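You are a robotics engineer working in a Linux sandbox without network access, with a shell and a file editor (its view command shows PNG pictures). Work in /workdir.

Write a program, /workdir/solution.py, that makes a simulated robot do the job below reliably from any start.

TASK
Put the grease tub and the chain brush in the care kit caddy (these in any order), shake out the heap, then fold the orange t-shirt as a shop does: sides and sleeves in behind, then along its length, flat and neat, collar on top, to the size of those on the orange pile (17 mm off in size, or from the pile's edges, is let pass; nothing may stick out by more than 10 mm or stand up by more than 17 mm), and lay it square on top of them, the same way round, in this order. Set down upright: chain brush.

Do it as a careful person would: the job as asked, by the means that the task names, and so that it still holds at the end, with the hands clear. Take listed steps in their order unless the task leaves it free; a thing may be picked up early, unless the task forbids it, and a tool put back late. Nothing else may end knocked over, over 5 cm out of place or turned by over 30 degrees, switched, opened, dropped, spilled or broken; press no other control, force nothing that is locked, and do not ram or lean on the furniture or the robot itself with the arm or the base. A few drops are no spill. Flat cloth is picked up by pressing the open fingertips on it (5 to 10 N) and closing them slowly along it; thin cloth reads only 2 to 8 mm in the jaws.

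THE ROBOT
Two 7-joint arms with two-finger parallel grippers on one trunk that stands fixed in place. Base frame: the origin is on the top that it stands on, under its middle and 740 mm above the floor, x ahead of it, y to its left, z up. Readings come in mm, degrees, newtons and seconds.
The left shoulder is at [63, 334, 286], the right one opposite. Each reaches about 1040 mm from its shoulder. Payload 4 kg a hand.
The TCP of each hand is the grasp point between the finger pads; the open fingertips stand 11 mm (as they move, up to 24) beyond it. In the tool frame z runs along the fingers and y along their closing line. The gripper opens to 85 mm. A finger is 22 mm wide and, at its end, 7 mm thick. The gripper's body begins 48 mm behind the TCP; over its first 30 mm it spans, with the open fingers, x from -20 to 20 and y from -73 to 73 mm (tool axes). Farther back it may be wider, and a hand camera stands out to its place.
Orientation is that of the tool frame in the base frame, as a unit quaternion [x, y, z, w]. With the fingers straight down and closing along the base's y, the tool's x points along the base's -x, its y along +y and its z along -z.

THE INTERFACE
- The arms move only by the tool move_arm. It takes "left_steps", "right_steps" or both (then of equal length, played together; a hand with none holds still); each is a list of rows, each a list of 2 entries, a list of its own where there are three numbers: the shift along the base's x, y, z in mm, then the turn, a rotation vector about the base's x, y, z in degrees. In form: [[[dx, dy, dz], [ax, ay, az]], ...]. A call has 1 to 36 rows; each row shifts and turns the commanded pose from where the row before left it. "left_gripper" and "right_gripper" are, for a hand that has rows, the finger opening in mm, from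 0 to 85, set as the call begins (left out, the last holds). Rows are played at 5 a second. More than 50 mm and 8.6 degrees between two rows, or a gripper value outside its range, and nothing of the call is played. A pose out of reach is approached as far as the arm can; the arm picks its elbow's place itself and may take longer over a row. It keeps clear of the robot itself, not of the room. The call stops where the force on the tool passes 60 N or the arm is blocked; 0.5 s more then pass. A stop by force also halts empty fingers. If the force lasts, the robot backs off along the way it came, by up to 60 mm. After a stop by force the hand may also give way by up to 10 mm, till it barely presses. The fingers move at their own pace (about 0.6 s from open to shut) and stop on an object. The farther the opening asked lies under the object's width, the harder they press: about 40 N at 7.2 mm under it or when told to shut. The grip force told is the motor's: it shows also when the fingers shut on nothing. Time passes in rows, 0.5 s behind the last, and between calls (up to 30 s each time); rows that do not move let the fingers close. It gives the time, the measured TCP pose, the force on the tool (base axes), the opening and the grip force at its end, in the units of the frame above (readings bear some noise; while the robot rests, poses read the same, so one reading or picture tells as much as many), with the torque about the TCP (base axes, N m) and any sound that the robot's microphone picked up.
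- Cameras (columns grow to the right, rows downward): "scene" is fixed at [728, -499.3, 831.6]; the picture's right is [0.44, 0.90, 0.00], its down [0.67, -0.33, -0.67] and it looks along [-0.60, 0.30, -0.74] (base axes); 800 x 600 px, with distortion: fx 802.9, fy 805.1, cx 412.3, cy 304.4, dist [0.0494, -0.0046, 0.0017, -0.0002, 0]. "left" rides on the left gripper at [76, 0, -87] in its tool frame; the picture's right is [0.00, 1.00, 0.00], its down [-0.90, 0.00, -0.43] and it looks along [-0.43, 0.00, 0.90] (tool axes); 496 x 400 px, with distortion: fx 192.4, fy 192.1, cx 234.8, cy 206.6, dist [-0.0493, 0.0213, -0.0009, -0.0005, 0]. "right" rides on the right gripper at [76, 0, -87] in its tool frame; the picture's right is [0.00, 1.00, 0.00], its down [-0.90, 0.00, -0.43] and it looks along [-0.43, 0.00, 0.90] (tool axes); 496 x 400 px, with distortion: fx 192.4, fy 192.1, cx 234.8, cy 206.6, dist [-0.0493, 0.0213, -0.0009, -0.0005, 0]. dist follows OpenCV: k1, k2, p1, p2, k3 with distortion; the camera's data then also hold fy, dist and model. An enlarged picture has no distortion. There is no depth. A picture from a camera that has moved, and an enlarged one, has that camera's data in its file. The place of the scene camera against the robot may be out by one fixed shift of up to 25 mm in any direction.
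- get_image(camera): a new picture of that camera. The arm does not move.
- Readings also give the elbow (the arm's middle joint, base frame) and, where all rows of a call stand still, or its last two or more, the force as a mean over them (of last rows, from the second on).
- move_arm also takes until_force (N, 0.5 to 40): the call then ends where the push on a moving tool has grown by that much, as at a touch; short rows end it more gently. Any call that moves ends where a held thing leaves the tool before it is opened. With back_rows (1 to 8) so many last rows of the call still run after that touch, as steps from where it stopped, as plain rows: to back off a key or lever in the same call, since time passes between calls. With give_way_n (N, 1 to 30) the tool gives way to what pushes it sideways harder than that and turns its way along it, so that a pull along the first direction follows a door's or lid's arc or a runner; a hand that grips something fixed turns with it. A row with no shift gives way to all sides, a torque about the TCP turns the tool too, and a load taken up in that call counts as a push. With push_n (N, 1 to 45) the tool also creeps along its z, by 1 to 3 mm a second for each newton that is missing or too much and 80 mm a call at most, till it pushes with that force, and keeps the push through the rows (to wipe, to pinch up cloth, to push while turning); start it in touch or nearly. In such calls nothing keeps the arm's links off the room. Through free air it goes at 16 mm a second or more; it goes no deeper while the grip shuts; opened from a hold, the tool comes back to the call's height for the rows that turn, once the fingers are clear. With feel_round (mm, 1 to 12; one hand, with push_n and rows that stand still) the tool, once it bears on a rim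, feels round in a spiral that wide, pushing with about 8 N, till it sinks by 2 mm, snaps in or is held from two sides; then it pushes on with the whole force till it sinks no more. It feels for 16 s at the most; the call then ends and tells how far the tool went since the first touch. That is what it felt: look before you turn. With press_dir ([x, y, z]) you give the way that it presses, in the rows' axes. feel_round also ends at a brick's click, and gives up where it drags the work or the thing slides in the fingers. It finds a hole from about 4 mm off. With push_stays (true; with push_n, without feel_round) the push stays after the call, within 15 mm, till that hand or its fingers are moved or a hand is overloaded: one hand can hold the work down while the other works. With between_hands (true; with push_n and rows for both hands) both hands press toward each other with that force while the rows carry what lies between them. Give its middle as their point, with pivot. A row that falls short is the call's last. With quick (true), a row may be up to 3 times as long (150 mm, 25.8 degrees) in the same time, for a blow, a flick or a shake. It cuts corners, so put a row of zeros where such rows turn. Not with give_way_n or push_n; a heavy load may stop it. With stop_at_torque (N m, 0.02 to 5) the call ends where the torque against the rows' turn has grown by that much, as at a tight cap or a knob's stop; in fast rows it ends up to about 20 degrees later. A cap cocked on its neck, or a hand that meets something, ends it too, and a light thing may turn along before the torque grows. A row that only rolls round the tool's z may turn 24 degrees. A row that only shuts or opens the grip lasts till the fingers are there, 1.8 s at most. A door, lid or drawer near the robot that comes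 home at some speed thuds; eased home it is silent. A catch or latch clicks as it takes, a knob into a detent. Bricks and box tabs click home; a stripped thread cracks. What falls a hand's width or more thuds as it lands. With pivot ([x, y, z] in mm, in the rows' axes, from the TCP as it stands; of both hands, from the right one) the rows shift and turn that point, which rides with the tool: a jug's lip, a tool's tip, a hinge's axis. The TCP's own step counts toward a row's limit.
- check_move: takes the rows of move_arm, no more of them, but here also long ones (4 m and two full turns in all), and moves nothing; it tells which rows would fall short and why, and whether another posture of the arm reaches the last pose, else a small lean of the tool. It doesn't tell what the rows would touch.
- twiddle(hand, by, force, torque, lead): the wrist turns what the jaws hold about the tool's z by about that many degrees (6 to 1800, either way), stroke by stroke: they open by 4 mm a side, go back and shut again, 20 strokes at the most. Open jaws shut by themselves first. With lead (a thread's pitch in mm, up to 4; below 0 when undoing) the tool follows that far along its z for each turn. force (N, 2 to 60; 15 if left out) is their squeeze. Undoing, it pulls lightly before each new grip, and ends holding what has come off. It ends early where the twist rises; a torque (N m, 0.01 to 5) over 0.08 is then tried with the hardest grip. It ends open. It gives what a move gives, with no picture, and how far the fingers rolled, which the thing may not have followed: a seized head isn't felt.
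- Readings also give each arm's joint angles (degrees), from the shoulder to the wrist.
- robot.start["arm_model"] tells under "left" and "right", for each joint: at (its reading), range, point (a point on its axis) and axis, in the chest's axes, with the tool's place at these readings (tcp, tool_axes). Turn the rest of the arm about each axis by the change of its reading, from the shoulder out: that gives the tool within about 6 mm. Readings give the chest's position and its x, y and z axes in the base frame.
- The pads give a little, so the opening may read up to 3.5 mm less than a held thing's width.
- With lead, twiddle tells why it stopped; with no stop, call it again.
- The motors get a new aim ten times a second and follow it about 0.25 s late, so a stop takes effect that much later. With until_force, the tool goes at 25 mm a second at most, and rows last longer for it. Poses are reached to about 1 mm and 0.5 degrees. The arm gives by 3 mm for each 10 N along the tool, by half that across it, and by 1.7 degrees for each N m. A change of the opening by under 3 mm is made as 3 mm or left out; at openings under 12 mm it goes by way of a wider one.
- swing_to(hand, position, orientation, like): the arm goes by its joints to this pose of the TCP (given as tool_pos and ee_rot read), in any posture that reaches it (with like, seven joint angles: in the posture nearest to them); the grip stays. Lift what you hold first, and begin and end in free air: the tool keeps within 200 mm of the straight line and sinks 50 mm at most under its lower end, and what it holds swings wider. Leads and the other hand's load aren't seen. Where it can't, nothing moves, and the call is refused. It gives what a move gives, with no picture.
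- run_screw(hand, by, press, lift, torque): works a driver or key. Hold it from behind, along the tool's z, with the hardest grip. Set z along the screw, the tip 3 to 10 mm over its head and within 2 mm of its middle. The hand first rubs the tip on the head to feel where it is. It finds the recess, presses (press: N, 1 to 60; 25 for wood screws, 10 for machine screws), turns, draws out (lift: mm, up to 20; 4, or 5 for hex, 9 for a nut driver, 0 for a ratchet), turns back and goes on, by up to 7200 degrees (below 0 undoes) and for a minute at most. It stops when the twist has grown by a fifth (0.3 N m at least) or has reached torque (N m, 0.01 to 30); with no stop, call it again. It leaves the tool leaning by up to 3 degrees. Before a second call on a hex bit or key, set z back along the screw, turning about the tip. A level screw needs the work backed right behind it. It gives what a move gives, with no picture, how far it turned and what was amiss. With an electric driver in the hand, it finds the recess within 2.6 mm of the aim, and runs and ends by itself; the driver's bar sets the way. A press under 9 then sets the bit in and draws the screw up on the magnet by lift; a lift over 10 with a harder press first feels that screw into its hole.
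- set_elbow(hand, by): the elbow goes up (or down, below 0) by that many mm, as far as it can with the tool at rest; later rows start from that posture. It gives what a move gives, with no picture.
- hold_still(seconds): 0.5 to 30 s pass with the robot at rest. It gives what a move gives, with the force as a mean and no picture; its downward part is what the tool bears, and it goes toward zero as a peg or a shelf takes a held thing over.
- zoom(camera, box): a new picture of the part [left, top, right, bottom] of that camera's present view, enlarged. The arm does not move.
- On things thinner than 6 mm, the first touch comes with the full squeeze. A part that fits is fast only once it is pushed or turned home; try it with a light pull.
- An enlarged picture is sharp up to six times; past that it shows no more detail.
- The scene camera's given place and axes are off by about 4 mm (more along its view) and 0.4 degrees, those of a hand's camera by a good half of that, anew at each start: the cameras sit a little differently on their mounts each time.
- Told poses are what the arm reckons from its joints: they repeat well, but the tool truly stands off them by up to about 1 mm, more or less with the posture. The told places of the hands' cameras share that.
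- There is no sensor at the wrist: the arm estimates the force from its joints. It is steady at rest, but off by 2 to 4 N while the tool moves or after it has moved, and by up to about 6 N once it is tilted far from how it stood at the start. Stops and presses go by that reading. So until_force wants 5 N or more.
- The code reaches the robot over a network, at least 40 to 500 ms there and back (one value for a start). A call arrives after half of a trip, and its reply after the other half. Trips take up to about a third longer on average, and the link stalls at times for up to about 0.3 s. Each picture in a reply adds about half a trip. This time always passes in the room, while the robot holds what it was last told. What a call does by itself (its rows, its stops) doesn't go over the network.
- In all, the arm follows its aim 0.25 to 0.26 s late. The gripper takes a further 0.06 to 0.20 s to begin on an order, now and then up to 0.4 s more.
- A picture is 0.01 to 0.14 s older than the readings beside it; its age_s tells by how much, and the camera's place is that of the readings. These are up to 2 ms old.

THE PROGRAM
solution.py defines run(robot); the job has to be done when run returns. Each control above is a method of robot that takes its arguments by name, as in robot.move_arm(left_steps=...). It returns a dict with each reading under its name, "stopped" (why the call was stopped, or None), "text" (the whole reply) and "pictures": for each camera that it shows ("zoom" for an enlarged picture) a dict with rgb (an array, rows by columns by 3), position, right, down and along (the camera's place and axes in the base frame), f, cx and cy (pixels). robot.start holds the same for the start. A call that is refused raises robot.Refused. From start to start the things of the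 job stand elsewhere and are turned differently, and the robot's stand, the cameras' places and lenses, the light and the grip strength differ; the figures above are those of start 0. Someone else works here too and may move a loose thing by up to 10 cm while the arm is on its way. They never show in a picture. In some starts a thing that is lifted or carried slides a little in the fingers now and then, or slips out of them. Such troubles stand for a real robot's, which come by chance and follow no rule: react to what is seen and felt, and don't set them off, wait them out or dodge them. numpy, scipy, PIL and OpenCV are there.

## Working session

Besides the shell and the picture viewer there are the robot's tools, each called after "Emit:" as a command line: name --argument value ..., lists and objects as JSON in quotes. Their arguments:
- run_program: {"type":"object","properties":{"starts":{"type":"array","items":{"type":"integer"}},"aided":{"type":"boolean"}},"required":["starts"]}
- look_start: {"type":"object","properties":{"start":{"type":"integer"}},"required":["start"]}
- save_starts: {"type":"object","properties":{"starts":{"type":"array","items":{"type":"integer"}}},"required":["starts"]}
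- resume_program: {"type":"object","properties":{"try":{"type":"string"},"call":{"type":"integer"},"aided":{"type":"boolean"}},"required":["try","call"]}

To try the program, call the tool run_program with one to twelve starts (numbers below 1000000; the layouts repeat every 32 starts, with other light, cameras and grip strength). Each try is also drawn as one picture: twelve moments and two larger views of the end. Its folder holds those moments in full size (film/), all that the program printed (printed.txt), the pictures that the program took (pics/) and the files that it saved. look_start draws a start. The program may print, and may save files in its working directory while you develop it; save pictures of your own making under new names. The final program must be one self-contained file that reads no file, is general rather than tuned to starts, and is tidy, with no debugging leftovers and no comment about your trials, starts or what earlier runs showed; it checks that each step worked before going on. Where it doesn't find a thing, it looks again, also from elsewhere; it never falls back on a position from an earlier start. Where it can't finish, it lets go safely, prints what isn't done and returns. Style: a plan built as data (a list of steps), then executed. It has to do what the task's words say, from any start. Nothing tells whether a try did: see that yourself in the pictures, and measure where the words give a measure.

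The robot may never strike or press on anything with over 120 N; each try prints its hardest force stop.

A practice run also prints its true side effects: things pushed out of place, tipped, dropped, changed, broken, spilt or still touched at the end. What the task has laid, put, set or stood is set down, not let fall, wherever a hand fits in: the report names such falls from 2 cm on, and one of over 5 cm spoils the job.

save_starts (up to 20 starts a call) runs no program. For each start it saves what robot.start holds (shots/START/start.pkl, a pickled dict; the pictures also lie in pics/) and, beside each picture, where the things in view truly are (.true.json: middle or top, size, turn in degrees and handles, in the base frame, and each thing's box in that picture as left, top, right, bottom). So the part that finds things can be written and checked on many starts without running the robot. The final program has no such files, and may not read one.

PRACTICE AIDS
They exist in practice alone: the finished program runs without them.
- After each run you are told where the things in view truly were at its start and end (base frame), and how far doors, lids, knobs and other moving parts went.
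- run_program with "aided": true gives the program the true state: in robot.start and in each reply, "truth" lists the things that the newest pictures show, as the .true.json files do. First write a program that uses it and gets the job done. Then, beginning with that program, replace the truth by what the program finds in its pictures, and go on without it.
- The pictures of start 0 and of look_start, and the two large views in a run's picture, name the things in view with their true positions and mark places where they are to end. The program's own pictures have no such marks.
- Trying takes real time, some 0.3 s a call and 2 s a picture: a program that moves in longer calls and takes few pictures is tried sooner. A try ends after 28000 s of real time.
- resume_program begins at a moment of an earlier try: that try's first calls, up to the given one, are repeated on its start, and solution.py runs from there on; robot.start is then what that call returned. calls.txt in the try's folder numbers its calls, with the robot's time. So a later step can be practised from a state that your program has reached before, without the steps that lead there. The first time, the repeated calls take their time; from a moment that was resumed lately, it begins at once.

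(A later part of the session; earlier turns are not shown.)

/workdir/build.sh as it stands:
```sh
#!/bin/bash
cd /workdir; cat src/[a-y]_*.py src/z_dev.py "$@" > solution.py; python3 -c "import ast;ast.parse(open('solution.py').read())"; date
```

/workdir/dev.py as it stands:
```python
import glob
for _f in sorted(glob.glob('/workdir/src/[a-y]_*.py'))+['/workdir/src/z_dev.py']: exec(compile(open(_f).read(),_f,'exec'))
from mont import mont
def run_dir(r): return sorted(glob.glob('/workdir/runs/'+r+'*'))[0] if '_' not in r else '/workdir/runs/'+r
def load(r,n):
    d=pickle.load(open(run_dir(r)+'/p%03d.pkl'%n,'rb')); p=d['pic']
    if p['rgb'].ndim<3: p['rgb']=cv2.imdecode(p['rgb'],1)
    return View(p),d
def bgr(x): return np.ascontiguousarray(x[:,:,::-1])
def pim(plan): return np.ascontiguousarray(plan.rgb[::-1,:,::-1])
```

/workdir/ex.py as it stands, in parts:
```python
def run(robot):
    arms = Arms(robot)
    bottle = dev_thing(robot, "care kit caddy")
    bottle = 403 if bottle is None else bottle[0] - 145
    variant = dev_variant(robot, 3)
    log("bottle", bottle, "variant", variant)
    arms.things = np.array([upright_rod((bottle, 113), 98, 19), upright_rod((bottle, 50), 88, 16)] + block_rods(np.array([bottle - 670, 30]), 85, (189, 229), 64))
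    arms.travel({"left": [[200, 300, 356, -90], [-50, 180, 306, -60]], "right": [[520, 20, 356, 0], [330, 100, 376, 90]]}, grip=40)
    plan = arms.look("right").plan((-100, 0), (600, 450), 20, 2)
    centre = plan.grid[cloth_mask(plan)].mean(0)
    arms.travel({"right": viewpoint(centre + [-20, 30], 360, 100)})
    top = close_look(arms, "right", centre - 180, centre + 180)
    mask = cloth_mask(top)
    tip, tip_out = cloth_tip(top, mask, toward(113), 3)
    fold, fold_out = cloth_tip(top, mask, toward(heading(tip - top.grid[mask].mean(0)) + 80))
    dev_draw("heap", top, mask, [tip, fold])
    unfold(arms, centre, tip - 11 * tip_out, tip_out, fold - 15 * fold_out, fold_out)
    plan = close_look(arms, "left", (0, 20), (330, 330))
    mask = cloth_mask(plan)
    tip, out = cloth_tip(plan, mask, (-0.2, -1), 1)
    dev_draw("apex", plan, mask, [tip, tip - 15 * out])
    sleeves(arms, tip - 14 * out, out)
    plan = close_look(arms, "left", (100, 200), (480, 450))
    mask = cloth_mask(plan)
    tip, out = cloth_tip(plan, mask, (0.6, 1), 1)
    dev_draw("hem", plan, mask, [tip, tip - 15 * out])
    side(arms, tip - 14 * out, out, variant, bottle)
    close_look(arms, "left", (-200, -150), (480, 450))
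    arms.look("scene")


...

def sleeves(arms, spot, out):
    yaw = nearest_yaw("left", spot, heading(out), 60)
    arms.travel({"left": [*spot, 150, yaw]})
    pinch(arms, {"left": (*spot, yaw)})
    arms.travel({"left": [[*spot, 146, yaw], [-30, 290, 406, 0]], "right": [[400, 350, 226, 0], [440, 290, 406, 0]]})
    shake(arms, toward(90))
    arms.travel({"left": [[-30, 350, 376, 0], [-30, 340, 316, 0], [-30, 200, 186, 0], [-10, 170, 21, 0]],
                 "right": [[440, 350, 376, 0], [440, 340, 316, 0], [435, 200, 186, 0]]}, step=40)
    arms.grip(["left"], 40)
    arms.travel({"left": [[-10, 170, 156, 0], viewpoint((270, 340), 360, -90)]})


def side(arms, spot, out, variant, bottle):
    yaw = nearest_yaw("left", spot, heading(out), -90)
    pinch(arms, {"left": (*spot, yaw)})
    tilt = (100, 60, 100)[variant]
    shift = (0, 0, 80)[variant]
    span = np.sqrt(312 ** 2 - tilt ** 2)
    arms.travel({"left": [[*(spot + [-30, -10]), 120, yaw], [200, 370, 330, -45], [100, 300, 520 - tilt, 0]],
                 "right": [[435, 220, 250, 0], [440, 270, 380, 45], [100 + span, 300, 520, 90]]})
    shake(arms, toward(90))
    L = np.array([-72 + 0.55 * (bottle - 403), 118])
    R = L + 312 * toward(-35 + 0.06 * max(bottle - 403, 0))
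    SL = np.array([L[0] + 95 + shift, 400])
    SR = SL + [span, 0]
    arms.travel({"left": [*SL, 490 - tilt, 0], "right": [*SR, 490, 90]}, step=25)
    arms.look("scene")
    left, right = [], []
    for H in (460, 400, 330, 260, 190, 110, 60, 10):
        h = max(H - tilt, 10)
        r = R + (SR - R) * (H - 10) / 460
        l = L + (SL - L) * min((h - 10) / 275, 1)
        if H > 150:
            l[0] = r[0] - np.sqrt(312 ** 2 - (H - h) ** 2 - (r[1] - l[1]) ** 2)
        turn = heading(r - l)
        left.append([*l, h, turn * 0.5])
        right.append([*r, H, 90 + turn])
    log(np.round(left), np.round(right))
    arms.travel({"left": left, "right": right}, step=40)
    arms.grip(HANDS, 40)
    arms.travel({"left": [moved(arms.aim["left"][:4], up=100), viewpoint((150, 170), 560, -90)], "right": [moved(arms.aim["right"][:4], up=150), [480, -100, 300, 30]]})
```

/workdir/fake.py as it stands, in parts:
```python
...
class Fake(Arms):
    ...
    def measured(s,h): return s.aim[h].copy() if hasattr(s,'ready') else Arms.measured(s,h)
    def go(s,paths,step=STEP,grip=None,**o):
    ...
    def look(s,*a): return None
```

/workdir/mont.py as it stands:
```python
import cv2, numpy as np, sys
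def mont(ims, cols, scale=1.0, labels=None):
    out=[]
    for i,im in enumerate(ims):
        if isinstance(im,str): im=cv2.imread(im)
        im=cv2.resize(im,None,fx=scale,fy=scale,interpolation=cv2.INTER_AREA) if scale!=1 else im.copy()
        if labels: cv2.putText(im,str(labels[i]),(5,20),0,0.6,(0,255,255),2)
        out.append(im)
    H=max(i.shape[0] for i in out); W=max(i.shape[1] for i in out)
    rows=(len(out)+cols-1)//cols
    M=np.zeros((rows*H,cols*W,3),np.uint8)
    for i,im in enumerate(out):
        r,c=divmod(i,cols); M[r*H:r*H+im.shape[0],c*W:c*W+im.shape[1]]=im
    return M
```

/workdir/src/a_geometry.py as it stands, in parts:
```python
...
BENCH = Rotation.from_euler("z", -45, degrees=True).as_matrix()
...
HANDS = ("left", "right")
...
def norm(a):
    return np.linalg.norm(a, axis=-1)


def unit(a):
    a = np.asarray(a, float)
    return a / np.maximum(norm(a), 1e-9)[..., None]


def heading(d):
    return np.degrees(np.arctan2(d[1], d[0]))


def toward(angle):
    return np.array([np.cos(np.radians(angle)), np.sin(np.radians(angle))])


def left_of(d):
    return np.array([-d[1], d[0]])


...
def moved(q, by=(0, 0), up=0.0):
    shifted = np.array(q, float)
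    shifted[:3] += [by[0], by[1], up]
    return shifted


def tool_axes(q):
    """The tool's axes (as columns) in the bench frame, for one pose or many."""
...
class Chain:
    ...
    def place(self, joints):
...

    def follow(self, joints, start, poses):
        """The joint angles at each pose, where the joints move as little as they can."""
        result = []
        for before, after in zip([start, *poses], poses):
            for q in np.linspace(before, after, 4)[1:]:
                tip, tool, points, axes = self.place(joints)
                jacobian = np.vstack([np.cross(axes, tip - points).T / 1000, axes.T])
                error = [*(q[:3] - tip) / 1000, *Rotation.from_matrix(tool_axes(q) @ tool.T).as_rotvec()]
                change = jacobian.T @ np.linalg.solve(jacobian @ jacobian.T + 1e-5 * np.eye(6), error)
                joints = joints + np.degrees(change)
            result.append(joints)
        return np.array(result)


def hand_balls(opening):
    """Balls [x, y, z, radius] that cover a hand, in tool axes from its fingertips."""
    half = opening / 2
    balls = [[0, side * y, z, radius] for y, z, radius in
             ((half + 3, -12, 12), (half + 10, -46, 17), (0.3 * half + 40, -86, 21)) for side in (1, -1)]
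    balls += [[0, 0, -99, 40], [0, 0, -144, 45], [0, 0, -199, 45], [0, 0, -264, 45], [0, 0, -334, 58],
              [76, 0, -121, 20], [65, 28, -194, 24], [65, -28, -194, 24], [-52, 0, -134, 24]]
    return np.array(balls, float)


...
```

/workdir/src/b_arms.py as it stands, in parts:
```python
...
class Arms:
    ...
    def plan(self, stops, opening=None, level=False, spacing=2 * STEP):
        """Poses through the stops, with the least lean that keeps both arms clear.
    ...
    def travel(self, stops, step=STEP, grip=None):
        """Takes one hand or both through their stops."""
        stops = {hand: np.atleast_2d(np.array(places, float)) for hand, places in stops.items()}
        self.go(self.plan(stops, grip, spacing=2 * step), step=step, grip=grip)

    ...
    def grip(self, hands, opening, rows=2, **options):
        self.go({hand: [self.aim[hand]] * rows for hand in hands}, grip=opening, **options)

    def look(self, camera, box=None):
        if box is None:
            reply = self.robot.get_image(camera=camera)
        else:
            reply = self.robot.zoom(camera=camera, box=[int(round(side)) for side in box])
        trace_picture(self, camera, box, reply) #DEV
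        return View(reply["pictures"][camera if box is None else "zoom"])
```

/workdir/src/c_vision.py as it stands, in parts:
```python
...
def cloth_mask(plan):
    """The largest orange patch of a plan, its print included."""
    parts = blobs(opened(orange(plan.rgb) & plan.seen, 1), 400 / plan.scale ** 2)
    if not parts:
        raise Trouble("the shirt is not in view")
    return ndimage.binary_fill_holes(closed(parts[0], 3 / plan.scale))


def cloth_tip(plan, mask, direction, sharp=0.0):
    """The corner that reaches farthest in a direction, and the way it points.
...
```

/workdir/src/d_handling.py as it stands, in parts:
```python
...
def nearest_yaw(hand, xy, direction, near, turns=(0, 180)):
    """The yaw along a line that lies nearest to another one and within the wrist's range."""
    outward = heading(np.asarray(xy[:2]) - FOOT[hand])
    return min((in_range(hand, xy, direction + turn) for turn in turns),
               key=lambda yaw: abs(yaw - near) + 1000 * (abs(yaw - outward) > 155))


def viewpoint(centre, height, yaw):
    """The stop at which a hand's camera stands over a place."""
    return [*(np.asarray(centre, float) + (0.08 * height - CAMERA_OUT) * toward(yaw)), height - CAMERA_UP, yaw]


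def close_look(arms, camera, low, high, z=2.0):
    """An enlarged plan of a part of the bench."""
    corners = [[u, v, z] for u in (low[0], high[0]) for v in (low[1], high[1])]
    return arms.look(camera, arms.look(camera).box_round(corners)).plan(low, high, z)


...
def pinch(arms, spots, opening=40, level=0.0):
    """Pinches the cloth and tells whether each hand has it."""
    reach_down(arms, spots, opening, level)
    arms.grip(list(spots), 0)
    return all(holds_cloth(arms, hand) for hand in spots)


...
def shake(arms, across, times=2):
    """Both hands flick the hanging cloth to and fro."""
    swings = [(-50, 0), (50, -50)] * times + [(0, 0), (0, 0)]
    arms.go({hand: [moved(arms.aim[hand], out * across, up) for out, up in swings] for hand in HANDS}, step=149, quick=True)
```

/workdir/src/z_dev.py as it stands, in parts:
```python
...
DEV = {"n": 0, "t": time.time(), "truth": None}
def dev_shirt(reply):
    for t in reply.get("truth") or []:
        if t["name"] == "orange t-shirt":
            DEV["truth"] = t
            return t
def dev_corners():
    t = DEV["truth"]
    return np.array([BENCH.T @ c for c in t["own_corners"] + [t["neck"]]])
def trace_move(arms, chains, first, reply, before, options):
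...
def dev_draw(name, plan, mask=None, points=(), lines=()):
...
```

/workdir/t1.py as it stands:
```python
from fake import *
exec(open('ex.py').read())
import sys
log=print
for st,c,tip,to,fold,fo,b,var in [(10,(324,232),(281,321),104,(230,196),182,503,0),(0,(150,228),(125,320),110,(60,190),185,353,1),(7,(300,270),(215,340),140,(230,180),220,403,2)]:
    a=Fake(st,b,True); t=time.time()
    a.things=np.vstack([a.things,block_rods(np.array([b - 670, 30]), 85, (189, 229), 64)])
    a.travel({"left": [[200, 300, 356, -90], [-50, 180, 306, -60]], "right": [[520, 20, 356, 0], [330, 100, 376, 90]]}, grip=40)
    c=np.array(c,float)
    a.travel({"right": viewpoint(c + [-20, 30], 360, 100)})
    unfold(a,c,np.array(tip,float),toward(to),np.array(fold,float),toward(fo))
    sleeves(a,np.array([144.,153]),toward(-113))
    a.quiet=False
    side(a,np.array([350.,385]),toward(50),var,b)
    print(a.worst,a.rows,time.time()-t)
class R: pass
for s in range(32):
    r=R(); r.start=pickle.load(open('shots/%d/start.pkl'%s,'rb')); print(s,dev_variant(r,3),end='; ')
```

View /workdir/v/a.png

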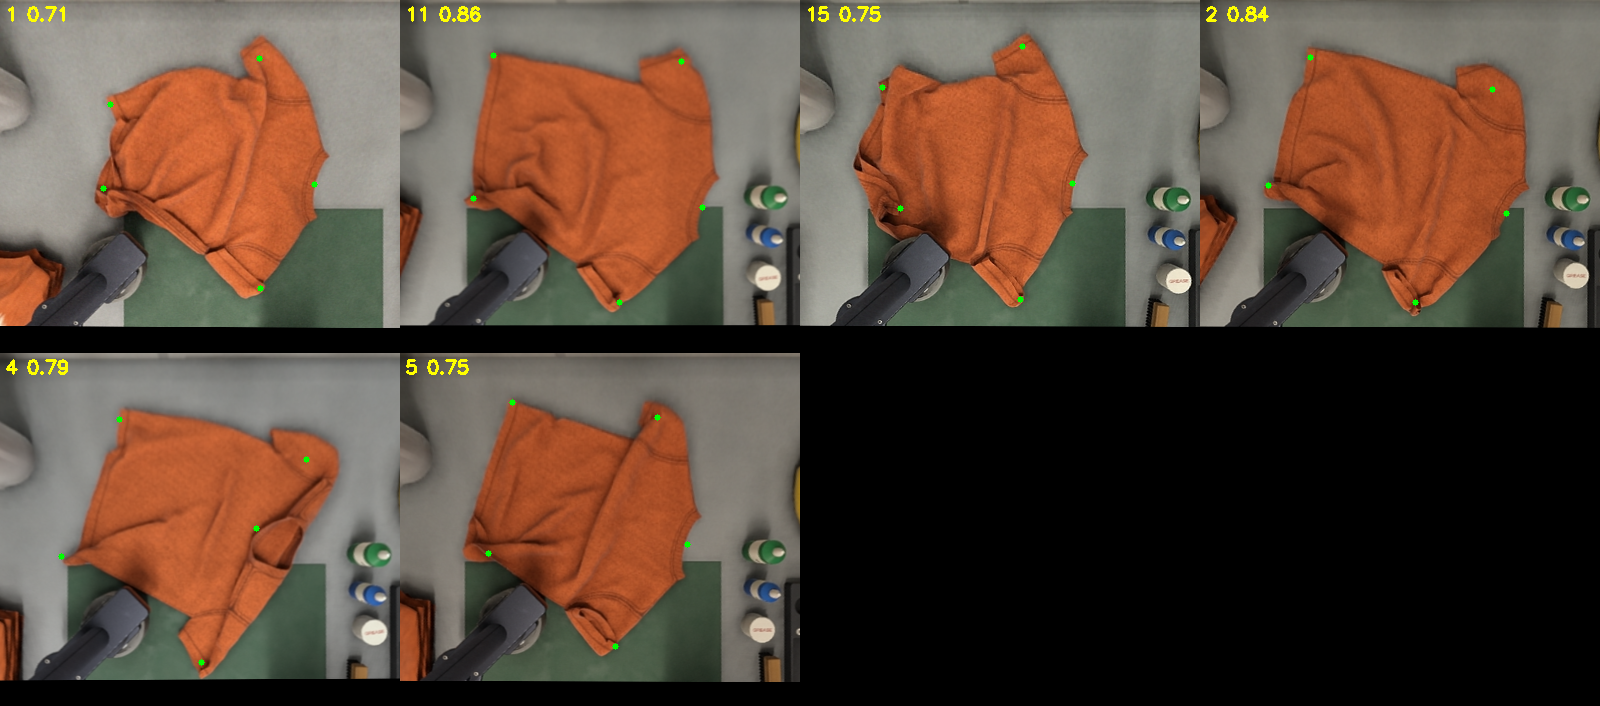

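```bash
cd /workdir && cat > big.py <<'EOF'
"large plans with a grid: big.py scale lo hi run:n ..."
from dev import *
import sys
sc=float(sys.argv[1]); lo=eval(sys.argv[2]); hi=eval(sys.argv[3]); ims=[]; lab=[]
for a in sys.argv[4:]:
    r,n,*z=a.split(':'); v,dd=load(r,int(n)); p=v.plan(lo,hi,float(z[0]) if z else 3,sc); im=np.ascontiguousarray(p.rgb[:,:,::-1])
    for t in dd['truth'] or []:
        if t['name']=='orange t-shirt':
            for c in t['own_corners']+[t['neck']]:
                c=BENCH.T@c; cv2.circle(im,tuple(np.round((c[:2]-p.low)/sc).astype(int).tolist()),3,(0,255,0),-1)
    im=np.ascontiguousarray(im[::-1]); H=im.shape[0]
    for u in range(int(np.ceil(lo[0]/50))*50,hi[0],50):
        c=int((u-lo[0])/sc); im[::5,c]=(255,255,0); cv2.putText(im,str(u),(c+2,H-4),0,0.4,(255,255,0),1)
    for w in range(int(np.ceil(lo[1]/50))*50,hi[1],50):
        c=H-1-int((w-lo[1])/sc); im[c,::5]=(255,255,0); cv2.putText(im,str(w),(2,c-2),0,0.4,(255,255,0),1)
    ims.append(im); lab.append(a)
cv2.imwrite('v/a.png',mont(ims,min(len(ims),max(1,int(1700/ims[0].shape[1]))),1,lab))
EOF
python3 big.py 0.7 "(-130,-110)" "(420,440)" 016_start11:10 016_start15:10; cut -c1-170 runs/016_start6/log.txt | tail -8; grep -h -e "pic 8" -e "^#3[0-4]" runs/016_start11/log.txt | cut -c1-170
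```

```text
#8 l  2 r 35 t22.7 [126, 210, 3, -6, 1, 0] e3.7 F [0, 0, 8] gap 6.3  sw4 q7 -19 
#9 l  6 r 20 t25.4 [114, 211, 12, -6, -4, 7] e0.5 F [-2, 0, 1] gap 4.5  sw2 q7 -24 
#9 r  6 r 20 t25.4 [187, 327, 100, 103, 0, 0] e1.1 F [0, 3, 0] gap 40.5  sw-14 q7 -9 
#10 r  5 r 10 t27.2 [186, 328, 2, 103, 0, 0] e2.6 F [1, 2, 7] gap 34.5  sw-14 q7 -12 
#11 r  2 r 13 t29.2 [186, 329, 3, 103, 0, 0] e3.4 F [0, 2, 7] gap 2.7  sw-14 q7 -12 
   > stopped in row 9 (right hand): the force on the tool passed its limit at 60 N (the readings are from after the stop); the commanded pose is now the measured one
#12 r 22 r 22 t31.7 [265, 301, 169, 71, 0, 0] e377.4 F [1, 0, -1] gap 2.4  sw-8 q7 -27 
#12 l 22 r 22 t31.7 [94, 233, 167, -3, 1, 0] e330.5 F [-1, 0, 0] gap 4.5  sw1 q7 -7 
#30 l 23 r 30 t73.6 [100, 300, 460, 0, 0, 0] e0.4 F [2, -2, 0] gap 3.9  sw0 q7 4 
#30 r 23 r 30 t73.6 [404, 301, 518, 90, 9, 16] e3.1 F [0, 0, 0] gap 3.1  sw6 q7 16 
#31 l  6 r 12 t76.1 [100, 300, 460, 0, 0, 0] e0.5 F [1, 0, 1] gap 3.9 {'quick': True} sw0 q7 4 
#31 r  6 r 12 t76.1 [404, 300, 519, 90, 9, 16] e2.5 F [-2, 1, 1] gap 3.1 {'quick': True} sw5 q7 15 
#32 l  7 r 10 t78.4 [23, 400, 431, 0, 0, 24] e0.5 F [0, -1, 0] gap 3.9  sw0 q7 0 
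#32 r  7 r 10 t78.4 [327, 400, 490, 90, 0, 30] e2.4 F [-1, 0, -1] gap 3.1  sw4 q7 9 
#33 pic 8 scene  [[21, 402, 426], [12, 419, 163], [249, 376, 13], [327, 400, 491], [378, 390, 240]] open 0.12 top 501.0
#34 l 25 r 30 t84.7 [-72, 118, 11, -17, -26, -15] e1.0 F [0, 2, 1] gap 3.9  sw11 q7 26 
#34 r 25 r 30 t84.7 [182, -61, 9, 55, 9, -15] e2.2 F [0, 2, 4] gap 3.1  sw2 q7 -58 
```

View /workdir/v/a.png

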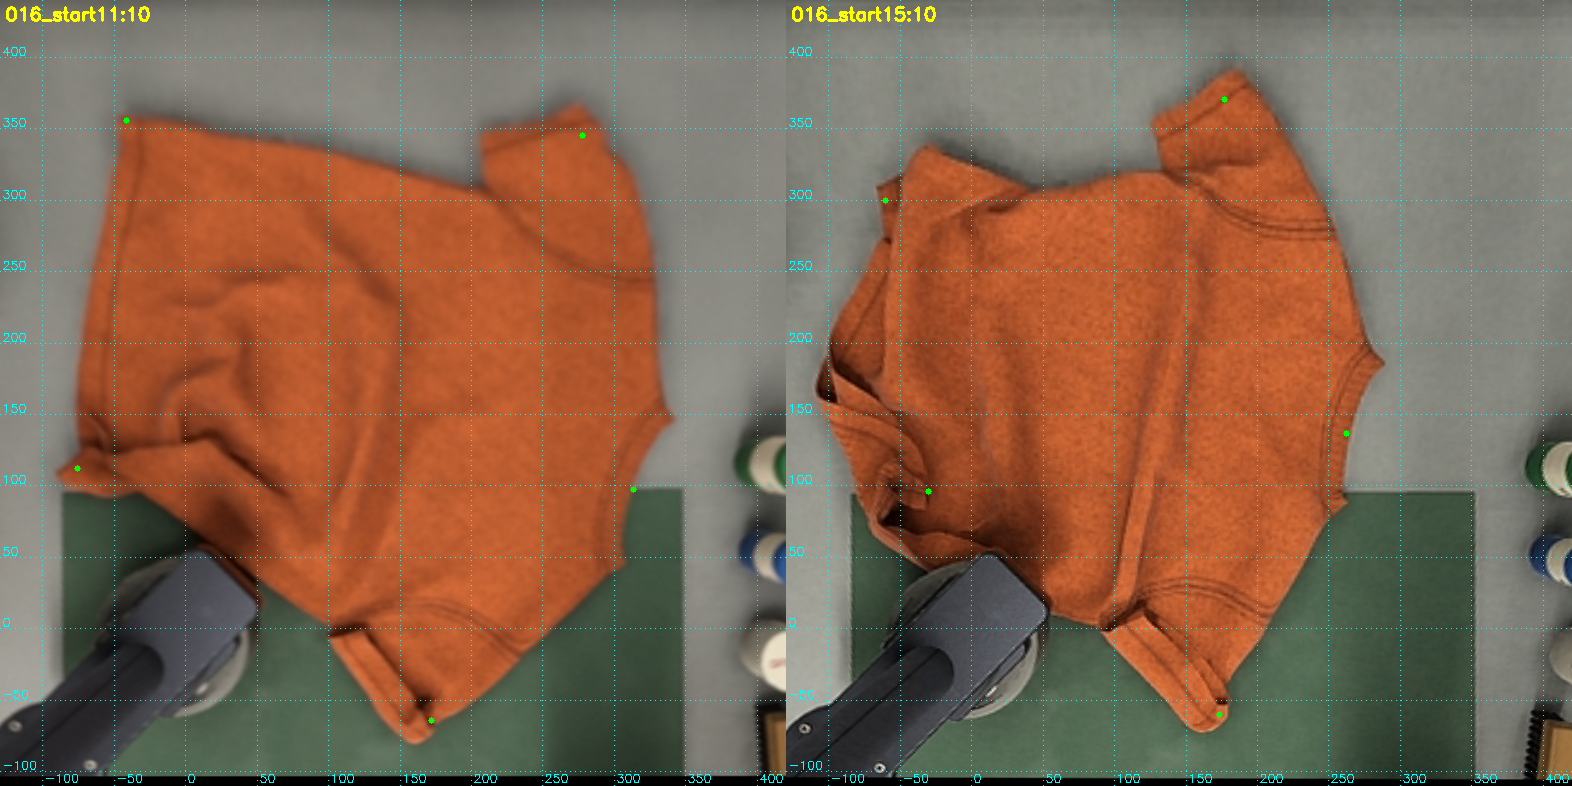

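View /workdir/runs/016_start6/film.png

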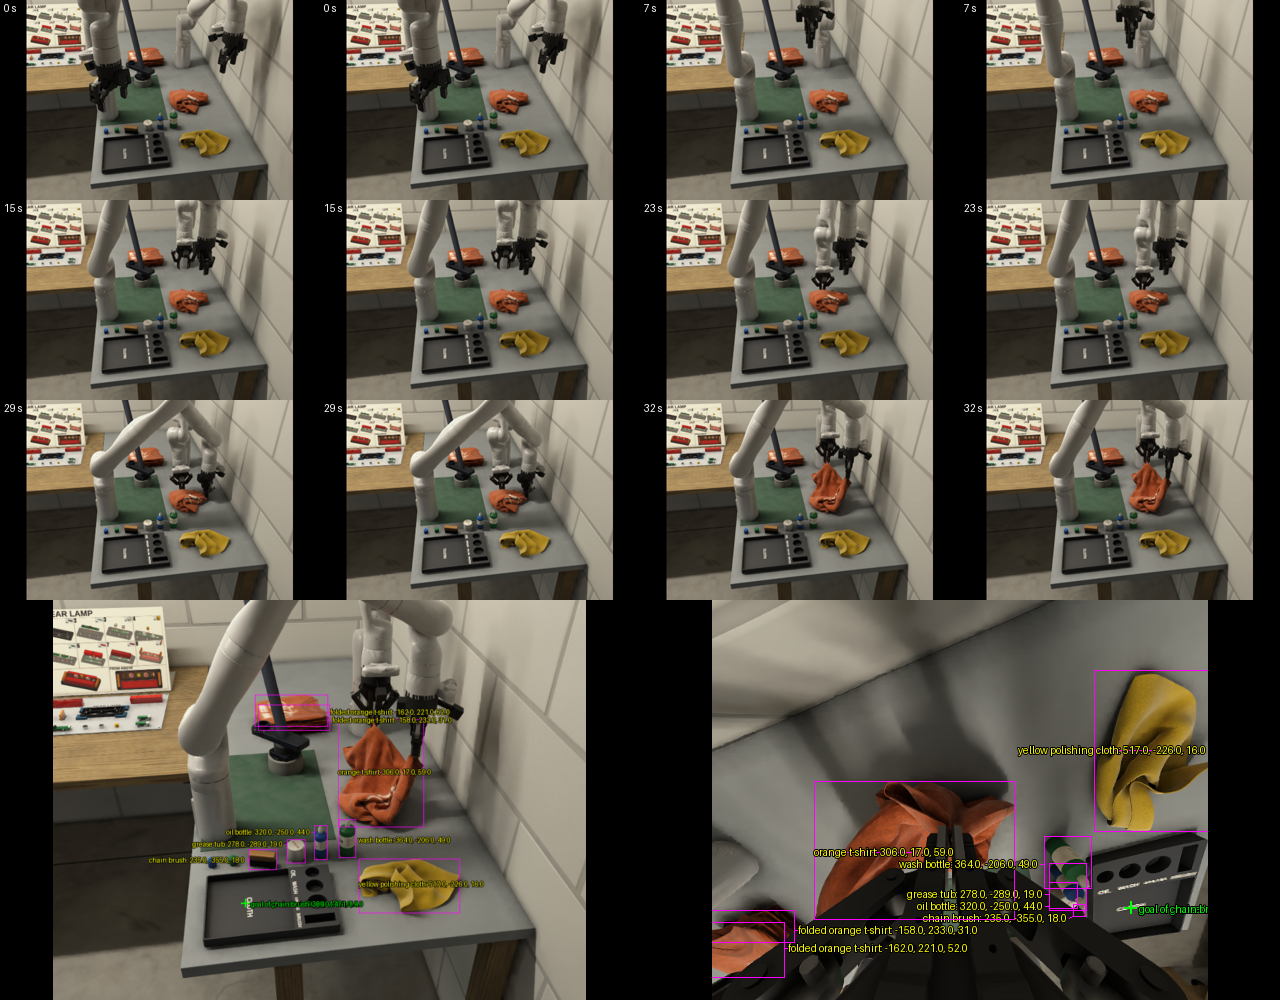

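```bash
cd /workdir && cat >> src/d_handling.py <<'EOF'


def span(arms):
    return norm(arms.aim["right"][:3] - arms.aim["left"][:3])


def draw_taut(arms, most):
    """Moves the hands apart until the cloth between them is straight. Tells whether it is."""
    apart = unit(arms.aim["right"][:2] - arms.aim["left"][:2])
    ways = {"left": -apart, "right": apart}
    by = (most - span(arms)) / 2
    taut = arms.go({hand: moved(arms.aim[hand], by * way) for hand, way in ways.items()}, step=4, until_force=7)
    if taut:
        arms.go({hand: moved(arms.aim[hand], -2.5 * way) for hand, way in ways.items()})
    return taut


def pair(centre, angle, width, z, yaws):
    """Stops for both hands, side by side: angle is the direction from the left one to the right one."""
    return {hand: [*(np.asarray(centre) + side * width / 2 * toward(angle)), z, yaw]
            for hand, side, yaw in zip(HANDS, (-1, 1), yaws)}


def in_turn(*pairs):
    return {hand: [stops[hand] for stops in pairs] for hand in HANDS}
EOF
python3 - <<'EOF'
s=open('ex.py').read()
i=s.index('def sleeves(')
s=s[:i]+'''def sleeves(arms, spot, out):
    yaw = nearest_yaw("left", spot, heading(out), 60)
    arms.travel({"left": [*spot, 150, yaw]})
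    pinch(arms, {"left": (*spot, yaw)})
    arms.travel({"left": [[*spot, 146, yaw], [-30, 290, 406, 0]], "right": [[400, 350, 226, 0], [440, 290, 406, 0]]})
    shake(arms, toward(90))
    arms.travel({"left": [[-30, 335, 376, 0], [-30, 325, 316, 0], [-30, 185, 186, 0], [80, 170, 40, 0]],
                 "right": [[440, 335, 376, 0], [440, 325, 316, 0], [435, 185, 186, 0], [290, 170, 40, 0]]}, step=40)
    arms.grip(HANDS, 40)
    arms.travel({"left": [[80, 170, 156, 0], viewpoint((200, 320), 380, -90)], "right": [[290, 170, 156, 0], [440, 150, 200, 100]]})


def hem(arms, corners, variant, bottle):
    spots = {}
    for hand, near in (("left", -45), ("right", 225)):
        tip, out = corners[hand]
        spots[hand] = (*(tip - 14 * out), nearest_yaw(hand, tip, heading(out), near))
    arms.travel({hand: [u, v, 130, yaw] for hand, (u, v, yaw) in spots.items()})
    pinch(arms, spots)
    arms.travel(in_turn(pair((210, 340), 0, 250, 150, (-20, 200)), pair((210, 290), 0, 250, 480, (0, 180))))
    log("taut", draw_taut(arms, 320), span(arms))
    width = span(arms)
    shake(arms, toward(90))
    arms.look("scene")
    axis = -17
    a = toward(axis)
    end = np.array([-38 + 0.55 * (bottle - 403), 260])
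    turn = axis - 90
    yaws = np.array([0, 180])
    s0 = (420, 420, 450)[variant]
    z0 = (450, 470, 450)[variant]
    arms.travel(in_turn(*[pair(c, t, width, 480, yaws + t) for c, t in
                          (((200, 260), -20), ((200, 240), -40), ((200, 230), -60), ((215, 210), -80), ((250, 190), -95))],
                        pair(end + (s0 - 60) * a, turn, width, 470, yaws + turn)))
    arms.travel(pair(end + s0 * a, turn, width, z0, yaws + turn), step=15)
    arms.look("scene")
    bow = left_of(a)
    arms.travel(in_turn(pair(end + (s0 - 90) * a, turn, width, z0 - 70, yaws + turn),
                        pair(end + 150 * a + 25 * bow, turn, width, 190, yaws + turn),
                        pair(end + 40 * a + 10 * bow, turn, width, 70, yaws + turn + [-10, 20]),
                        pair(end - 15 * a, turn, width, 8, yaws + turn + [-18, 45])), step=45)
    if variant != 1:
        arms.go({hand: moved(arms.aim[hand], up=-8) for hand in HANDS})
    arms.grip(HANDS, 40)
    arms.travel({"left": [moved(arms.aim["left"][:4], up=100), [0, 380, 250, -90], viewpoint((150, 170), 560, -90)],
                 "right": [moved(arms.aim["right"][:4], (20, 0), up=200), [200, 60, 250, 90], [480, -100, 300, 30]]})
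'''
s=s.replace('''    plan = close_look(arms, "left", (100, 200), (480, 450))
    mask = cloth_mask(plan)
    tip, out = cloth_tip(plan, mask, (0.6, 1), 1)
    dev_draw("hem", plan, mask, [tip, tip - 15 * out])
    side(arms, tip - 14 * out, out, variant, bottle)
''','''    plan = close_look(arms, "left", (-30, 200), (450, 450))
    mask = cloth_mask(plan)
    corners = {"left": cloth_tip(plan, mask, (-0.6, 1), 1), "right": cloth_tip(plan, mask, (0.6, 1), 1)}
    dev_draw("hem", plan, mask, [c[0] for c in corners.values()])
    hem(arms, corners, variant, bottle)
''')
open('ex.py','w').write(s)
s=open('t1.py').read()
s=s.replace("side(a,np.array([350.,385]),toward(50),var,b)","hem(a,{'left':(np.array([60.,385]),toward(135)),'right':(np.array([360.,390]),toward(45))},var,b)")
s=s[:s.index('class R')]+'\n'
s=s.replace("log=print","log=print\ndef draw_taut(a,m):\n    a.aim['left'][0]-=17; a.aim['right'][0]+=17")
open('t1.py','w').write(s)
EOF
python3 t1.py
```

```text
l 16 [70, 375, 130, -45, -4, 7] maxlean 7 J [41, 11, 10, 128, 8, 43, 52] 
r 16 [350, 380, 130, 225, -4, 7] maxlean 7 J [15, 44, -36, 79, 23, 58, 127] 
l 5 [70, 375, 0, -45, -2, 3] maxlean 7 J [34, 32, 7, 137, 2, 12, 60] 
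r 5 [350, 380, 1, 225, 4, 7] maxlean 8 J [26, 52, -24, 87, 35, 41, 114] 
l 2 [70, 375, 0, -45, -2, 3] maxlean 3 J [34, 32, 7, 137, 2, 12, 60] 
r 2 [350, 380, 1, 225, 4, 7] maxlean 8 J [26, 52, -24, 87, 35, 41, 114] 
l 12 [85, 290, 480, 0, 0, 0] maxlean 3 J [46, -3, 4, 73, 0, 110, 3] 
r 12 [335, 290, 480, 180, 0, 8] maxlean 8 J [25, 23, -26, 43, 11, 107, 91] 
taut None 284.0
l 6 [68, 290, 480, 0, 0, 0] maxlean 0 J [46, -5, 4, 75, 0, 110, 3] 
r 6 [352, 290, 480, 180, 0, 8] maxlean 8 J [23, 24, -27, 42, 11, 108, 93] 
l 18 [403, 291, 470, -107, 18, 0] maxlean 18 J [47, 29, 10, 36, -7, 98, 111] 
r 18 [320, 19, 470, 73, 0, 4] maxlean 8 J [11, -14, -12, 84, -5, 107, 3] 
l 6 [460, 273, 450, -107, 24, 0] maxlean 24 J [49, 32, 10, 38, -7, 87, 109] 
r 6 [377, 1, 450, 73, 0, 0] maxlean 4 J [9, -12, -5, 86, -1, 106, 13] 
l 18 [44, 400, 8, -125, -5, 17] maxlean 24 J [57, 34, 23, 141, 31, 10, 103] 
r 18 [-39, 129, 8, 118, -11, -7] maxlean 13 J [50, 52, -47, 107, 39, 36, -43] {'things': (-1, 18)}
l 1 [44, 400, 0, -125, -5, 17] maxlean 18 J [57, 36, 24, 142, 31, 8, 102] 
r 1 [-39, 129, 0, 118, -11, -7] maxlean 13 J [51, 53, -46, 107, 40, 35, -44] {'things': (-4, 1)}
l 2 [44, 400, 0, -125, -5, 17] maxlean 18 J [57, 36, 24, 142, 31, 8, 102] 
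r 2 [-39, 129, 0, 118, -11, -7] maxlean 13 J [51, 53, -46, 107, 40, 35, -44] {'things': (-17, 0)}
l 20 [150, 201, 449, -90, 0, 0] maxlean 18 J [66, 6, 11, 70, -1, 104, 79] 
r 20 [480, -100, 300, 30, 0, 0] maxlean 13 J [-25, -11, -3, 113, -1, 78, 7] {'things': (-17, 0)}
{'ljoints': 20, 'lwall': 18, 'lbench': 49, 'lpost': 39, 'litself': 49, 'lthings': 106, 'lother arm': 22, 'lq7': 119, 'lq5': 432, 'rjoints': 25, 'rwall': 20, 'rbench': 52, 'rpost': 15, 'ritself': 87, 'rthings': -17, 'rother arm': 20, 'rq7': 118, 'rq5': 404} 434 1.9342243671417236
l 16 [70, 375, 130, -45, -4, 7] maxlean 7 J [27, 12, -7, 127, 13, 44, 47] 
r 16 [350, 380, 130, 225, -4, 7] maxlean 7 J [14, 45, -38, 79, 25, 58, 126] 
l 5 [70, 375, 0, -45, -2, 3] maxlean 7 J [29, 32, 0, 137, 18, 12, 43] 
r 5 [350, 380, 1, 225, 4, 7] maxlean 8 J [25, 53, -26, 87, 37, 42, 113] 
l 2 [70, 375, 0, -45, -2, 3] maxlean 3 J [29, 32, 0, 137, 18, 12, 43] 
r 2 [350, 380, 1, 225, 4, 7] maxlean 8 J [25, 53, -26, 87, 37, 42, 113] 
l 12 [85, 290, 480, 0, 0, 0] maxlean 3 J [27, -2, -13, 72, -1, 110, 4] 
r 12 [335, 290, 480, 180, 0, 8] maxlean 8 J [24, 23, -28, 43, 12, 108, 90] 
taut None 284.0
l 6 [68, 290, 480, 0, 0, 0] maxlean 0 J [27, -5, -13, 74, -1, 110, 5] 
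r 6 [352, 290, 480, 180, 0, 8] maxlean 8 J [22, 24, -29, 42, 13, 108, 92] 
l 16 [320, 291, 470, -107, 8, 0] maxlean 8 J [38, 26, -11, 39, 5, 107, 106] 
r 16 [237, 19, 470, 73, 0, 4] maxlean 8 J [12, -17, -26, 83, -8, 107, -11] 
l 4 [378, 273, 470, -107, 13, 0] maxlean 13 J [42, 31, -10, 31, 7, 105, 104] 
r 4 [295, 1, 470, 73, 0, 4] maxlean 4 J [11, -18, -14, 85, -6, 108, 1] 
l 20 [-38, 400, 8, -125, -21, 21] maxlean 30 J [44, 39, 1, 140, 45, 30, 82] 
r 20 [-121, 129, 8, 118, 0, 0] maxlean 4 J [70, 56, -47, 92, 48, 54, -61] 
l 2 [-38, 400, 8, -125, -21, 21] maxlean 30 J [44, 39, 1, 140, 45, 30, 82] 
r 2 [-121, 129, 8, 118, 0, 0] maxlean 0 J [70, 56, -47, 92, 48, 54, -61] 
l 22 [150, 201, 449, -90, 0, 0] maxlean 30 J [42, 7, -18, 69, 2, 104, 76] 
r 22 [480, -100, 300, 30, 0, 0] maxlean 7 J [-36, -12, -11, 113, -2, 78, 10] 
{'ljoints': 20, 'lwall': 18, 'lbench': 38, 'lpost': 39, 'litself': 49, 'lthings': 128, 'lother arm': 20, 'lq7': 102, 'lq5': 390, 'rjoints': 26, 'rwall': 20, 'rbench': 58, 'rpost': 47, 'ritself': 86, 'rthings': 29, 'rother arm': 20, 'rq7': 106, 'rq5': 379} 432 1.788149356842041
l 16 [70, 375, 130, -45, -4, 7] maxlean 7 J [27, 12, -6, 127, 13, 44, 47] 
r 16 [350, 380, 130, 225, -4, 7] maxlean 7 J [7, 52, -56, 79, 42, 64, 115] 
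l 5 [70, 375, 0, -45, -2, 3] maxlean 7 J [29, 32, 0, 137, 18, 12, 44] 
r 5 [350, 380, 1, 225, 4, 7] maxlean 8 J [16, 58, -44, 87, 56, 51, 101] 
l 2 [70, 375, 0, -45, -2, 3] maxlean 3 J [29, 32, 0, 137, 18, 12, 44] 
r 2 [350, 380, 1, 225, 4, 7] maxlean 8 J [16, 58, -44, 87, 56, 51, 101] 
l 12 [85, 290, 480, 0, 0, 0] maxlean 3 J [28, -2, -13, 72, -1, 110, 4] 
r 12 [335, 290, 480, 180, 0, 8] maxlean 8 J [16, 27, -51, 43, 25, 110, 83] 
taut None 284.0
l 6 [68, 290, 480, 0, 0, 0] maxlean 0 J [28, -5, -12, 74, -1, 110, 5] 
r 6 [352, 290, 480, 180, 0, 8] maxlean 8 J [14, 28, -52, 42, 25, 110, 85] 
l 18 [376, 282, 470, -107, 13, 0] maxlean 13 J [41, 31, -9, 31, 6, 105, 106] 
r 18 [293, 10, 470, 73, 0, 8] maxlean 8 J [-13, -22, -23, 87, -14, 107, 14] 
l 6 [434, 264, 450, -107, 18, 0] maxlean 18 J [43, 35, -9, 30, 7, 97, 104] 
r 6 [351, -7, 450, 73, 0, 0] maxlean 8 J [-14, -15, -22, 87, -6, 107, 19] 
l 20 [-11, 400, 8, -125, -17, 17] maxlean 24 J [40, 36, 2, 139, 42, 27, 91] 
r 20 [-94, 129, 8, 118, -23, -6] maxlean 24 J [-83, -47, -149, 110, -72, 49, 57] 
l 1 [-11, 400, 0, -125, -17, 17] maxlean 24 J [41, 38, 3, 139, 43, 25, 89] 
r 1 [-94, 129, 0, 118, -23, -6] maxlean 24 J [-84, -48, -149, 110, -73, 48, 59] 
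l 2 [-11, 400, 0, -125, -17, 17] maxlean 24 J [41, 38, 3, 139, 43, 25, 89] 
r 2 [-94, 129, 0, 118, -23, -6] maxlean 24 J [-84, -48, -149, 110, -73, 48, 59] 
l 22 [150, 201, 449, -90, 0, 0] maxlean 24 J [48, 6, -11, 69, 1, 104, 77] 
r 22 [480, -100, 300, 30, 0, 0] maxlean 24 J [-90, 45, -128, 112, 34, 98, -57] 
{'ljoints': 20, 'lwall': 18, 'lbench': 39, 'lpost': 39, 'litself': 49, 'lthings': 106, 'lother arm': 20, 'lq7': 119, 'lq5': 393, 'rjoints': 19, 'rwall': 20, 'rbench': 39, 'rpost': 25, 'ritself': 79, 'rthings': 30, 'rother arm': 20, 'rq7': 111, 'rq5': 307} 453 1.8398833274841309
```

```bash
cd /workdir && python3 - <<'EOF'
s=open('src/a_geometry.py').read()
i=s.index('    def follow(self'); j=s.index('def hand_balls')
s=s[:i]+'''    def nearer(self, joints, q, free=1.0):
        """Joint angles that bring the tool nearer to a pose, with the least change."""
        tip, tool, points, axes = self.place(joints)
        jacobian = np.vstack([np.cross(axes, tip - points).T / 1000, axes.T]) * free
        error = [*(q[:3] - tip) / 1000, *Rotation.from_matrix(tool_axes(q) @ tool.T).as_rotvec()]
        return joints + np.degrees(jacobian.T @ np.linalg.solve(jacobian @ jacobian.T + 1e-5 * np.eye(6), error))

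    def follow(self, joints, start, poses):
        """The joint angles at each pose of a path."""
        result = []
        for before, after in zip([start, *poses], poses):
            for q in np.linspace(before, after, 4)[1:]:
                joints = self.nearer(joints, q)
            result.append(joints)
        return np.array(result)

    def untwisted(self, joints, q):
        """The joint angles for the same pose with the upper arm's twist taken out."""
        twist = np.arange(7) == 2
        for angle in np.repeat(np.linspace(joints[2], 0, 20), 2):
            joints = self.nearer(np.where(twist, angle, joints), q, ~twist)
        return joints


'''+s[j:]
open('src/a_geometry.py','w').write(s)
s=open('src/b_arms.py').read()
s=s.replace('''    def look(self''','''    def untwist(self, hand):
        """Brings the elbow back over the arm's line. The hand has to be in free air."""
        joints = self.joints(hand)
        if abs(joints[2]) > 12:
            self.reading.update(self.robot.swing_to(
                hand=hand, position=list(self.reading[hand + "_tool_pos"]), orientation=list(self.reading[hand + "_ee_rot"]),
                like=self.chain[hand].untwisted(joints, self.aim[hand]).tolist()))
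            DEV["calls"] = DEV.get("calls", 0) + 1; log("#%d untwist" % DEV["calls"], hand, joints.round(), self.joints(hand).round(), self.reading["time_s"], np.round(self.measured(hand) - self.aim[hand], 1), self.reading["text"][:80].split("\\n")[0]) #DEV
            self.aim[hand] = self.measured(hand)

    def look(self''')
open('src/b_arms.py','w').write(s)
s=open('ex.py').read()
s=s.replace("np.array([bottle - 670, 30])","np.array([-255 + 0.6 * (bottle - 403), 30])").replace("-38 + 0.55 * (bottle - 403), 260","-30 + 0.75 * (bottle - 403), 260")
s=s.replace('''grip=40)
    plan = arms.look("right")''','''grip=40)
    arms.untwist("left"), arms.untwist("right")
    plan = arms.look("right")''')
s=s.replace('''    arms.travel({hand: [u, v, 130, yaw] for hand, (u, v, yaw) in spots.items()})
''','''    arms.travel({hand: [u, v, 130, yaw] for hand, (u, v, yaw) in spots.items()})
    arms.untwist("right")
''')
open('ex.py','w').write(s)
s=open('t1.py').read()
s=s.replace("np.array([b - 670, 30])","np.array([-255+.6*(b-403), 30])").replace("    c=np.array(c,float)","    a.untwist('left'); a.untwist('right')\n    c=np.array(c,float)")
open('t1.py','w').write(s)
EOF
cat >> fake.py <<'EOF'
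    def untwist(s,h):
        if abs(s.J[h][2])>12:
            j=s.chain[h].untwisted(s.J[h],s.aim[h]); print('untwist',h,s.J[h].round(),j.round(),norm(s.chain[h].place(j)[0]-s.aim[h][:3]).round(1)); s.J[h]=j
EOF
python3 t1.py | grep -v "^l" | cut -c1-260
```

```text
untwist left [ 59. -20. -12. 117.  -4.  82.  35.] [ 79. -20.   0. 117.  -0.  82.  26.] 0.0
untwist right [ 21.  -2. -12.  92.  -0.  91.  12.] [34. -2.  0. 92.  0. 91. 11.] 0.0
r 16 [350, 380, 130, 225, -4, 7] maxlean 7 J [22, 41, -21, 79, 11, 55, 136] 
untwist right [ 22.  41. -21.  79.  11.  55. 136.] [ 34.  39.   0.  80.  -6.  55. 149.] 0.0
r 5 [350, 380, 1, 225, 4, 7] maxlean 8 J [42, 49, 5, 88, -1, 36, 142] 
r 2 [350, 380, 1, 225, 4, 7] maxlean 8 J [42, 49, 5, 88, -1, 36, 142] 
r 12 [335, 290, 480, 180, 4, 7] maxlean 8 J [49, 22, 17, 43, -4, 108, 101] 
taut None 284.0
r 6 [352, 290, 480, 180, 4, 7] maxlean 8 J [47, 22, 18, 43, -5, 108, 103] 
r 18 [348, 19, 470, 73, 2, 3] maxlean 8 J [58, -15, 19, 84, 7, 107, -9] 
r 6 [405, 1, 450, 73, 0, 0] maxlean 4 J [56, -13, 31, 85, 7, 106, 5] 
r 18 [-11, 129, 8, 118, 0, -8] maxlean 8 J [74, 44, -13, 102, 6, 41, -16] 
r 1 [-11, 129, 0, 118, 0, -8] maxlean 8 J [74, 45, -13, 102, 6, 40, -16] 
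r 2 [-11, 129, 0, 118, 0, -8] maxlean 8 J [74, 45, -13, 102, 6, 40, -16] 
r 20 [480, -100, 300, 30, 0, 0] maxlean 8 J [32, -18, 38, 114, 11, 80, -12] 
{'ljoints': -120, 'lwall': -100, 'lbench': 52, 'lpost': 39, 'litself': 23, 'lthings': 127, 'lother arm': 22, 'lq7': 119, 'lq5': 299, 'rjoints': 25, 'rwall': 20, 'rbench': 58, 'rpost': 21, 'ritself': 88, 'rthings': 23, 'rother arm': 20, 'rq7': 78, 'rq5': 469} 4
untwist left [ 49. -21. -18. 117.  -6.  83.  40.] [ 79. -20.   0. 117.  -0.  82.  26.] 0.0
untwist right [ 21.  -2. -12.  92.  -0.  91.  12.] [34. -3.  0. 92. -0. 91. 11.] 0.0
r 16 [350, 380, 130, 225, -4, 7] maxlean 7 J [20, 42, -26, 79, 15, 56, 133] 
untwist right [ 20.  42. -26.  79.  15.  56. 133.] [ 34.  39.   0.  80.  -6.  55. 149.] 0.0
r 5 [350, 380, 1, 225, 4, 7] maxlean 8 J [42, 49, 5, 88, -1, 36, 142] 
r 2 [350, 380, 1, 225, 4, 7] maxlean 8 J [42, 49, 5, 88, -1, 36, 142] 
r 12 [335, 290, 480, 180, 4, 7] maxlean 8 J [49, 22, 17, 43, -4, 108, 101] 
taut None 284.0
r 6 [352, 290, 480, 180, 4, 7] maxlean 8 J [47, 22, 18, 43, -5, 108, 103] 
r 16 [235, 19, 470, 73, 2, 3] maxlean 8 J [63, -14, 2, 84, 3, 107, -32] 
r 4 [293, 1, 470, 73, 2, 3] maxlean 4 J [61, -17, 10, 86, 6, 108, -22] 
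r 20 [-123, 129, 8, 118, -4, 0] maxlean 4 J [83, 47, -19, 96, 18, 37, -37] 
r 2 [-123, 129, 8, 118, -4, 0] maxlean 4 J [83, 47, -19, 96, 18, 37, -37] {'things': (8, 0)}
r 22 [480, -100, 300, 30, 0, 0] maxlean 7 J [24, -16, 33, 114, 9, 79, -8] {'things': (8, 0)}
{'ljoints': -23, 'lwall': -53, 'lbench': 38, 'lpost': 39, 'litself': 53, 'lthings': 128, 'lother arm': 20, 'lq7': 102, 'lq5': 425, 'rjoints': 26, 'rwall': 20, 'rbench': 58, 'rpost': 47, 'ritself': 88, 'rthings': 8, 'rother arm': 20, 'rq7': 78, 'rq5': 470} 437 
untwist left [ 54. -20. -15. 117.  -5.  83.  38.] [ 79. -20.   0. 117.   0.  82.  26.] 0.0
untwist right [ -0.  -2. -33.  91.  -1.  91.  13.] [34. -3.  0. 92. -0. 91. 11.] 0.0
r 16 [350, 380, 130, 225, -4, 7] maxlean 7 J [20, 42, -26, 79, 15, 56, 133] 
untwist right [ 20.  42. -26.  79.  15.  56. 133.] [ 34.  39.   0.  80.  -6.  55. 149.] 0.0
r 5 [350, 380, 1, 225, 4, 7] maxlean 8 J [42, 49, 5, 88, -1, 36, 142] 
r 2 [350, 380, 1, 225, 4, 7] maxlean 8 J [42, 49, 5, 88, -1, 36, 142] 
r 12 [335, 290, 480, 180, 4, 7] maxlean 8 J [49, 22, 17, 43, -4, 108, 101] 
taut None 284.0
r 6 [352, 290, 480, 180, 4, 7] maxlean 8 J [47, 22, 18, 43, -5, 108, 103] 
r 18 [301, 10, 470, 73, 2, 3] maxlean 8 J [60, -16, 11, 85, 6, 108, -19] 
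r 6 [359, -7, 450, 73, 0, 0] maxlean 4 J [58, -16, 23, 88, 7, 107, -6] 
r 20 [-86, 129, 8, 118, 0, 0] maxlean 0 J [84, 45, -15, 98, 16, 39, -35] 
r 1 [-86, 129, 0, 118, 0, 0] maxlean 0 J [84, 46, -14, 98, 17, 38, -35] 
r 2 [-86, 129, 0, 118, 0, 0] maxlean 0 J [84, 46, -14, 98, 17, 38, -35] {'things': (9, 0)}
r 22 [480, -100, 300, 30, 0, 0] maxlean 0 J [26, -16, 35, 114, 9, 79, -9] {'things': (9, 0)}
{'ljoints': 20, 'lwall': 15, 'lbench': 39, 'lpost': 39, 'litself': 42, 'lthings': 106, 'lother arm': 16, 'lq7': 119, 'lq5': 451, 'rjoints': 23, 'rwall': 20, 'rbench': 58, 'rpost': 38, 'ritself': 88, 'rthings': 9, 'rother arm': 16, 'rq7': 78, 'rq5': 474} 453 1.
```

```bash
cd /workdir && sed -i 's/arms.untwist("left"), arms.untwist("right")/arms.untwist("right")/' ex.py && sed -i "s/a.untwist('left'); //" t1.py && python3 t1.py | grep -e "^{" -e "^l.*{" | cut -c1-300; ./build.sh ex.py
```

```text
{'ljoints': 20, 'lwall': 18, 'lbench': 52, 'lpost': 39, 'litself': 49, 'lthings': 127, 'lother arm': 18, 'lq7': 119, 'lq5': 430, 'rjoints': 25, 'rwall': 20, 'rbench': 58, 'rpost': 21, 'ritself': 88, 'rthings': 23, 'rother arm': 18, 'rq7': 78, 'rq5': 469} 434 1.8264081478118896
{'ljoints': 20, 'lwall': 18, 'lbench': 38, 'lpost': 39, 'litself': 49, 'lthings': 128, 'lother arm': 20, 'lq7': 102, 'lq5': 389, 'rjoints': 26, 'rwall': 20, 'rbench': 58, 'rpost': 47, 'ritself': 88, 'rthings': 8, 'rother arm': 20, 'rq7': 78, 'rq5': 470} 432 1.7063333988189697
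{'ljoints': 20, 'lwall': 18, 'lbench': 39, 'lpost': 39, 'litself': 49, 'lthings': 106, 'lother arm': 16, 'lq7': 119, 'lq5': 392, 'rjoints': 23, 'rwall': 20, 'rbench': 59, 'rpost': 38, 'ritself': 88, 'rthings': 9, 'rother arm': 16, 'rq7': 78, 'rq5': 474} 453 1.7699229717254639
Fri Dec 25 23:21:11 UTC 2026
```

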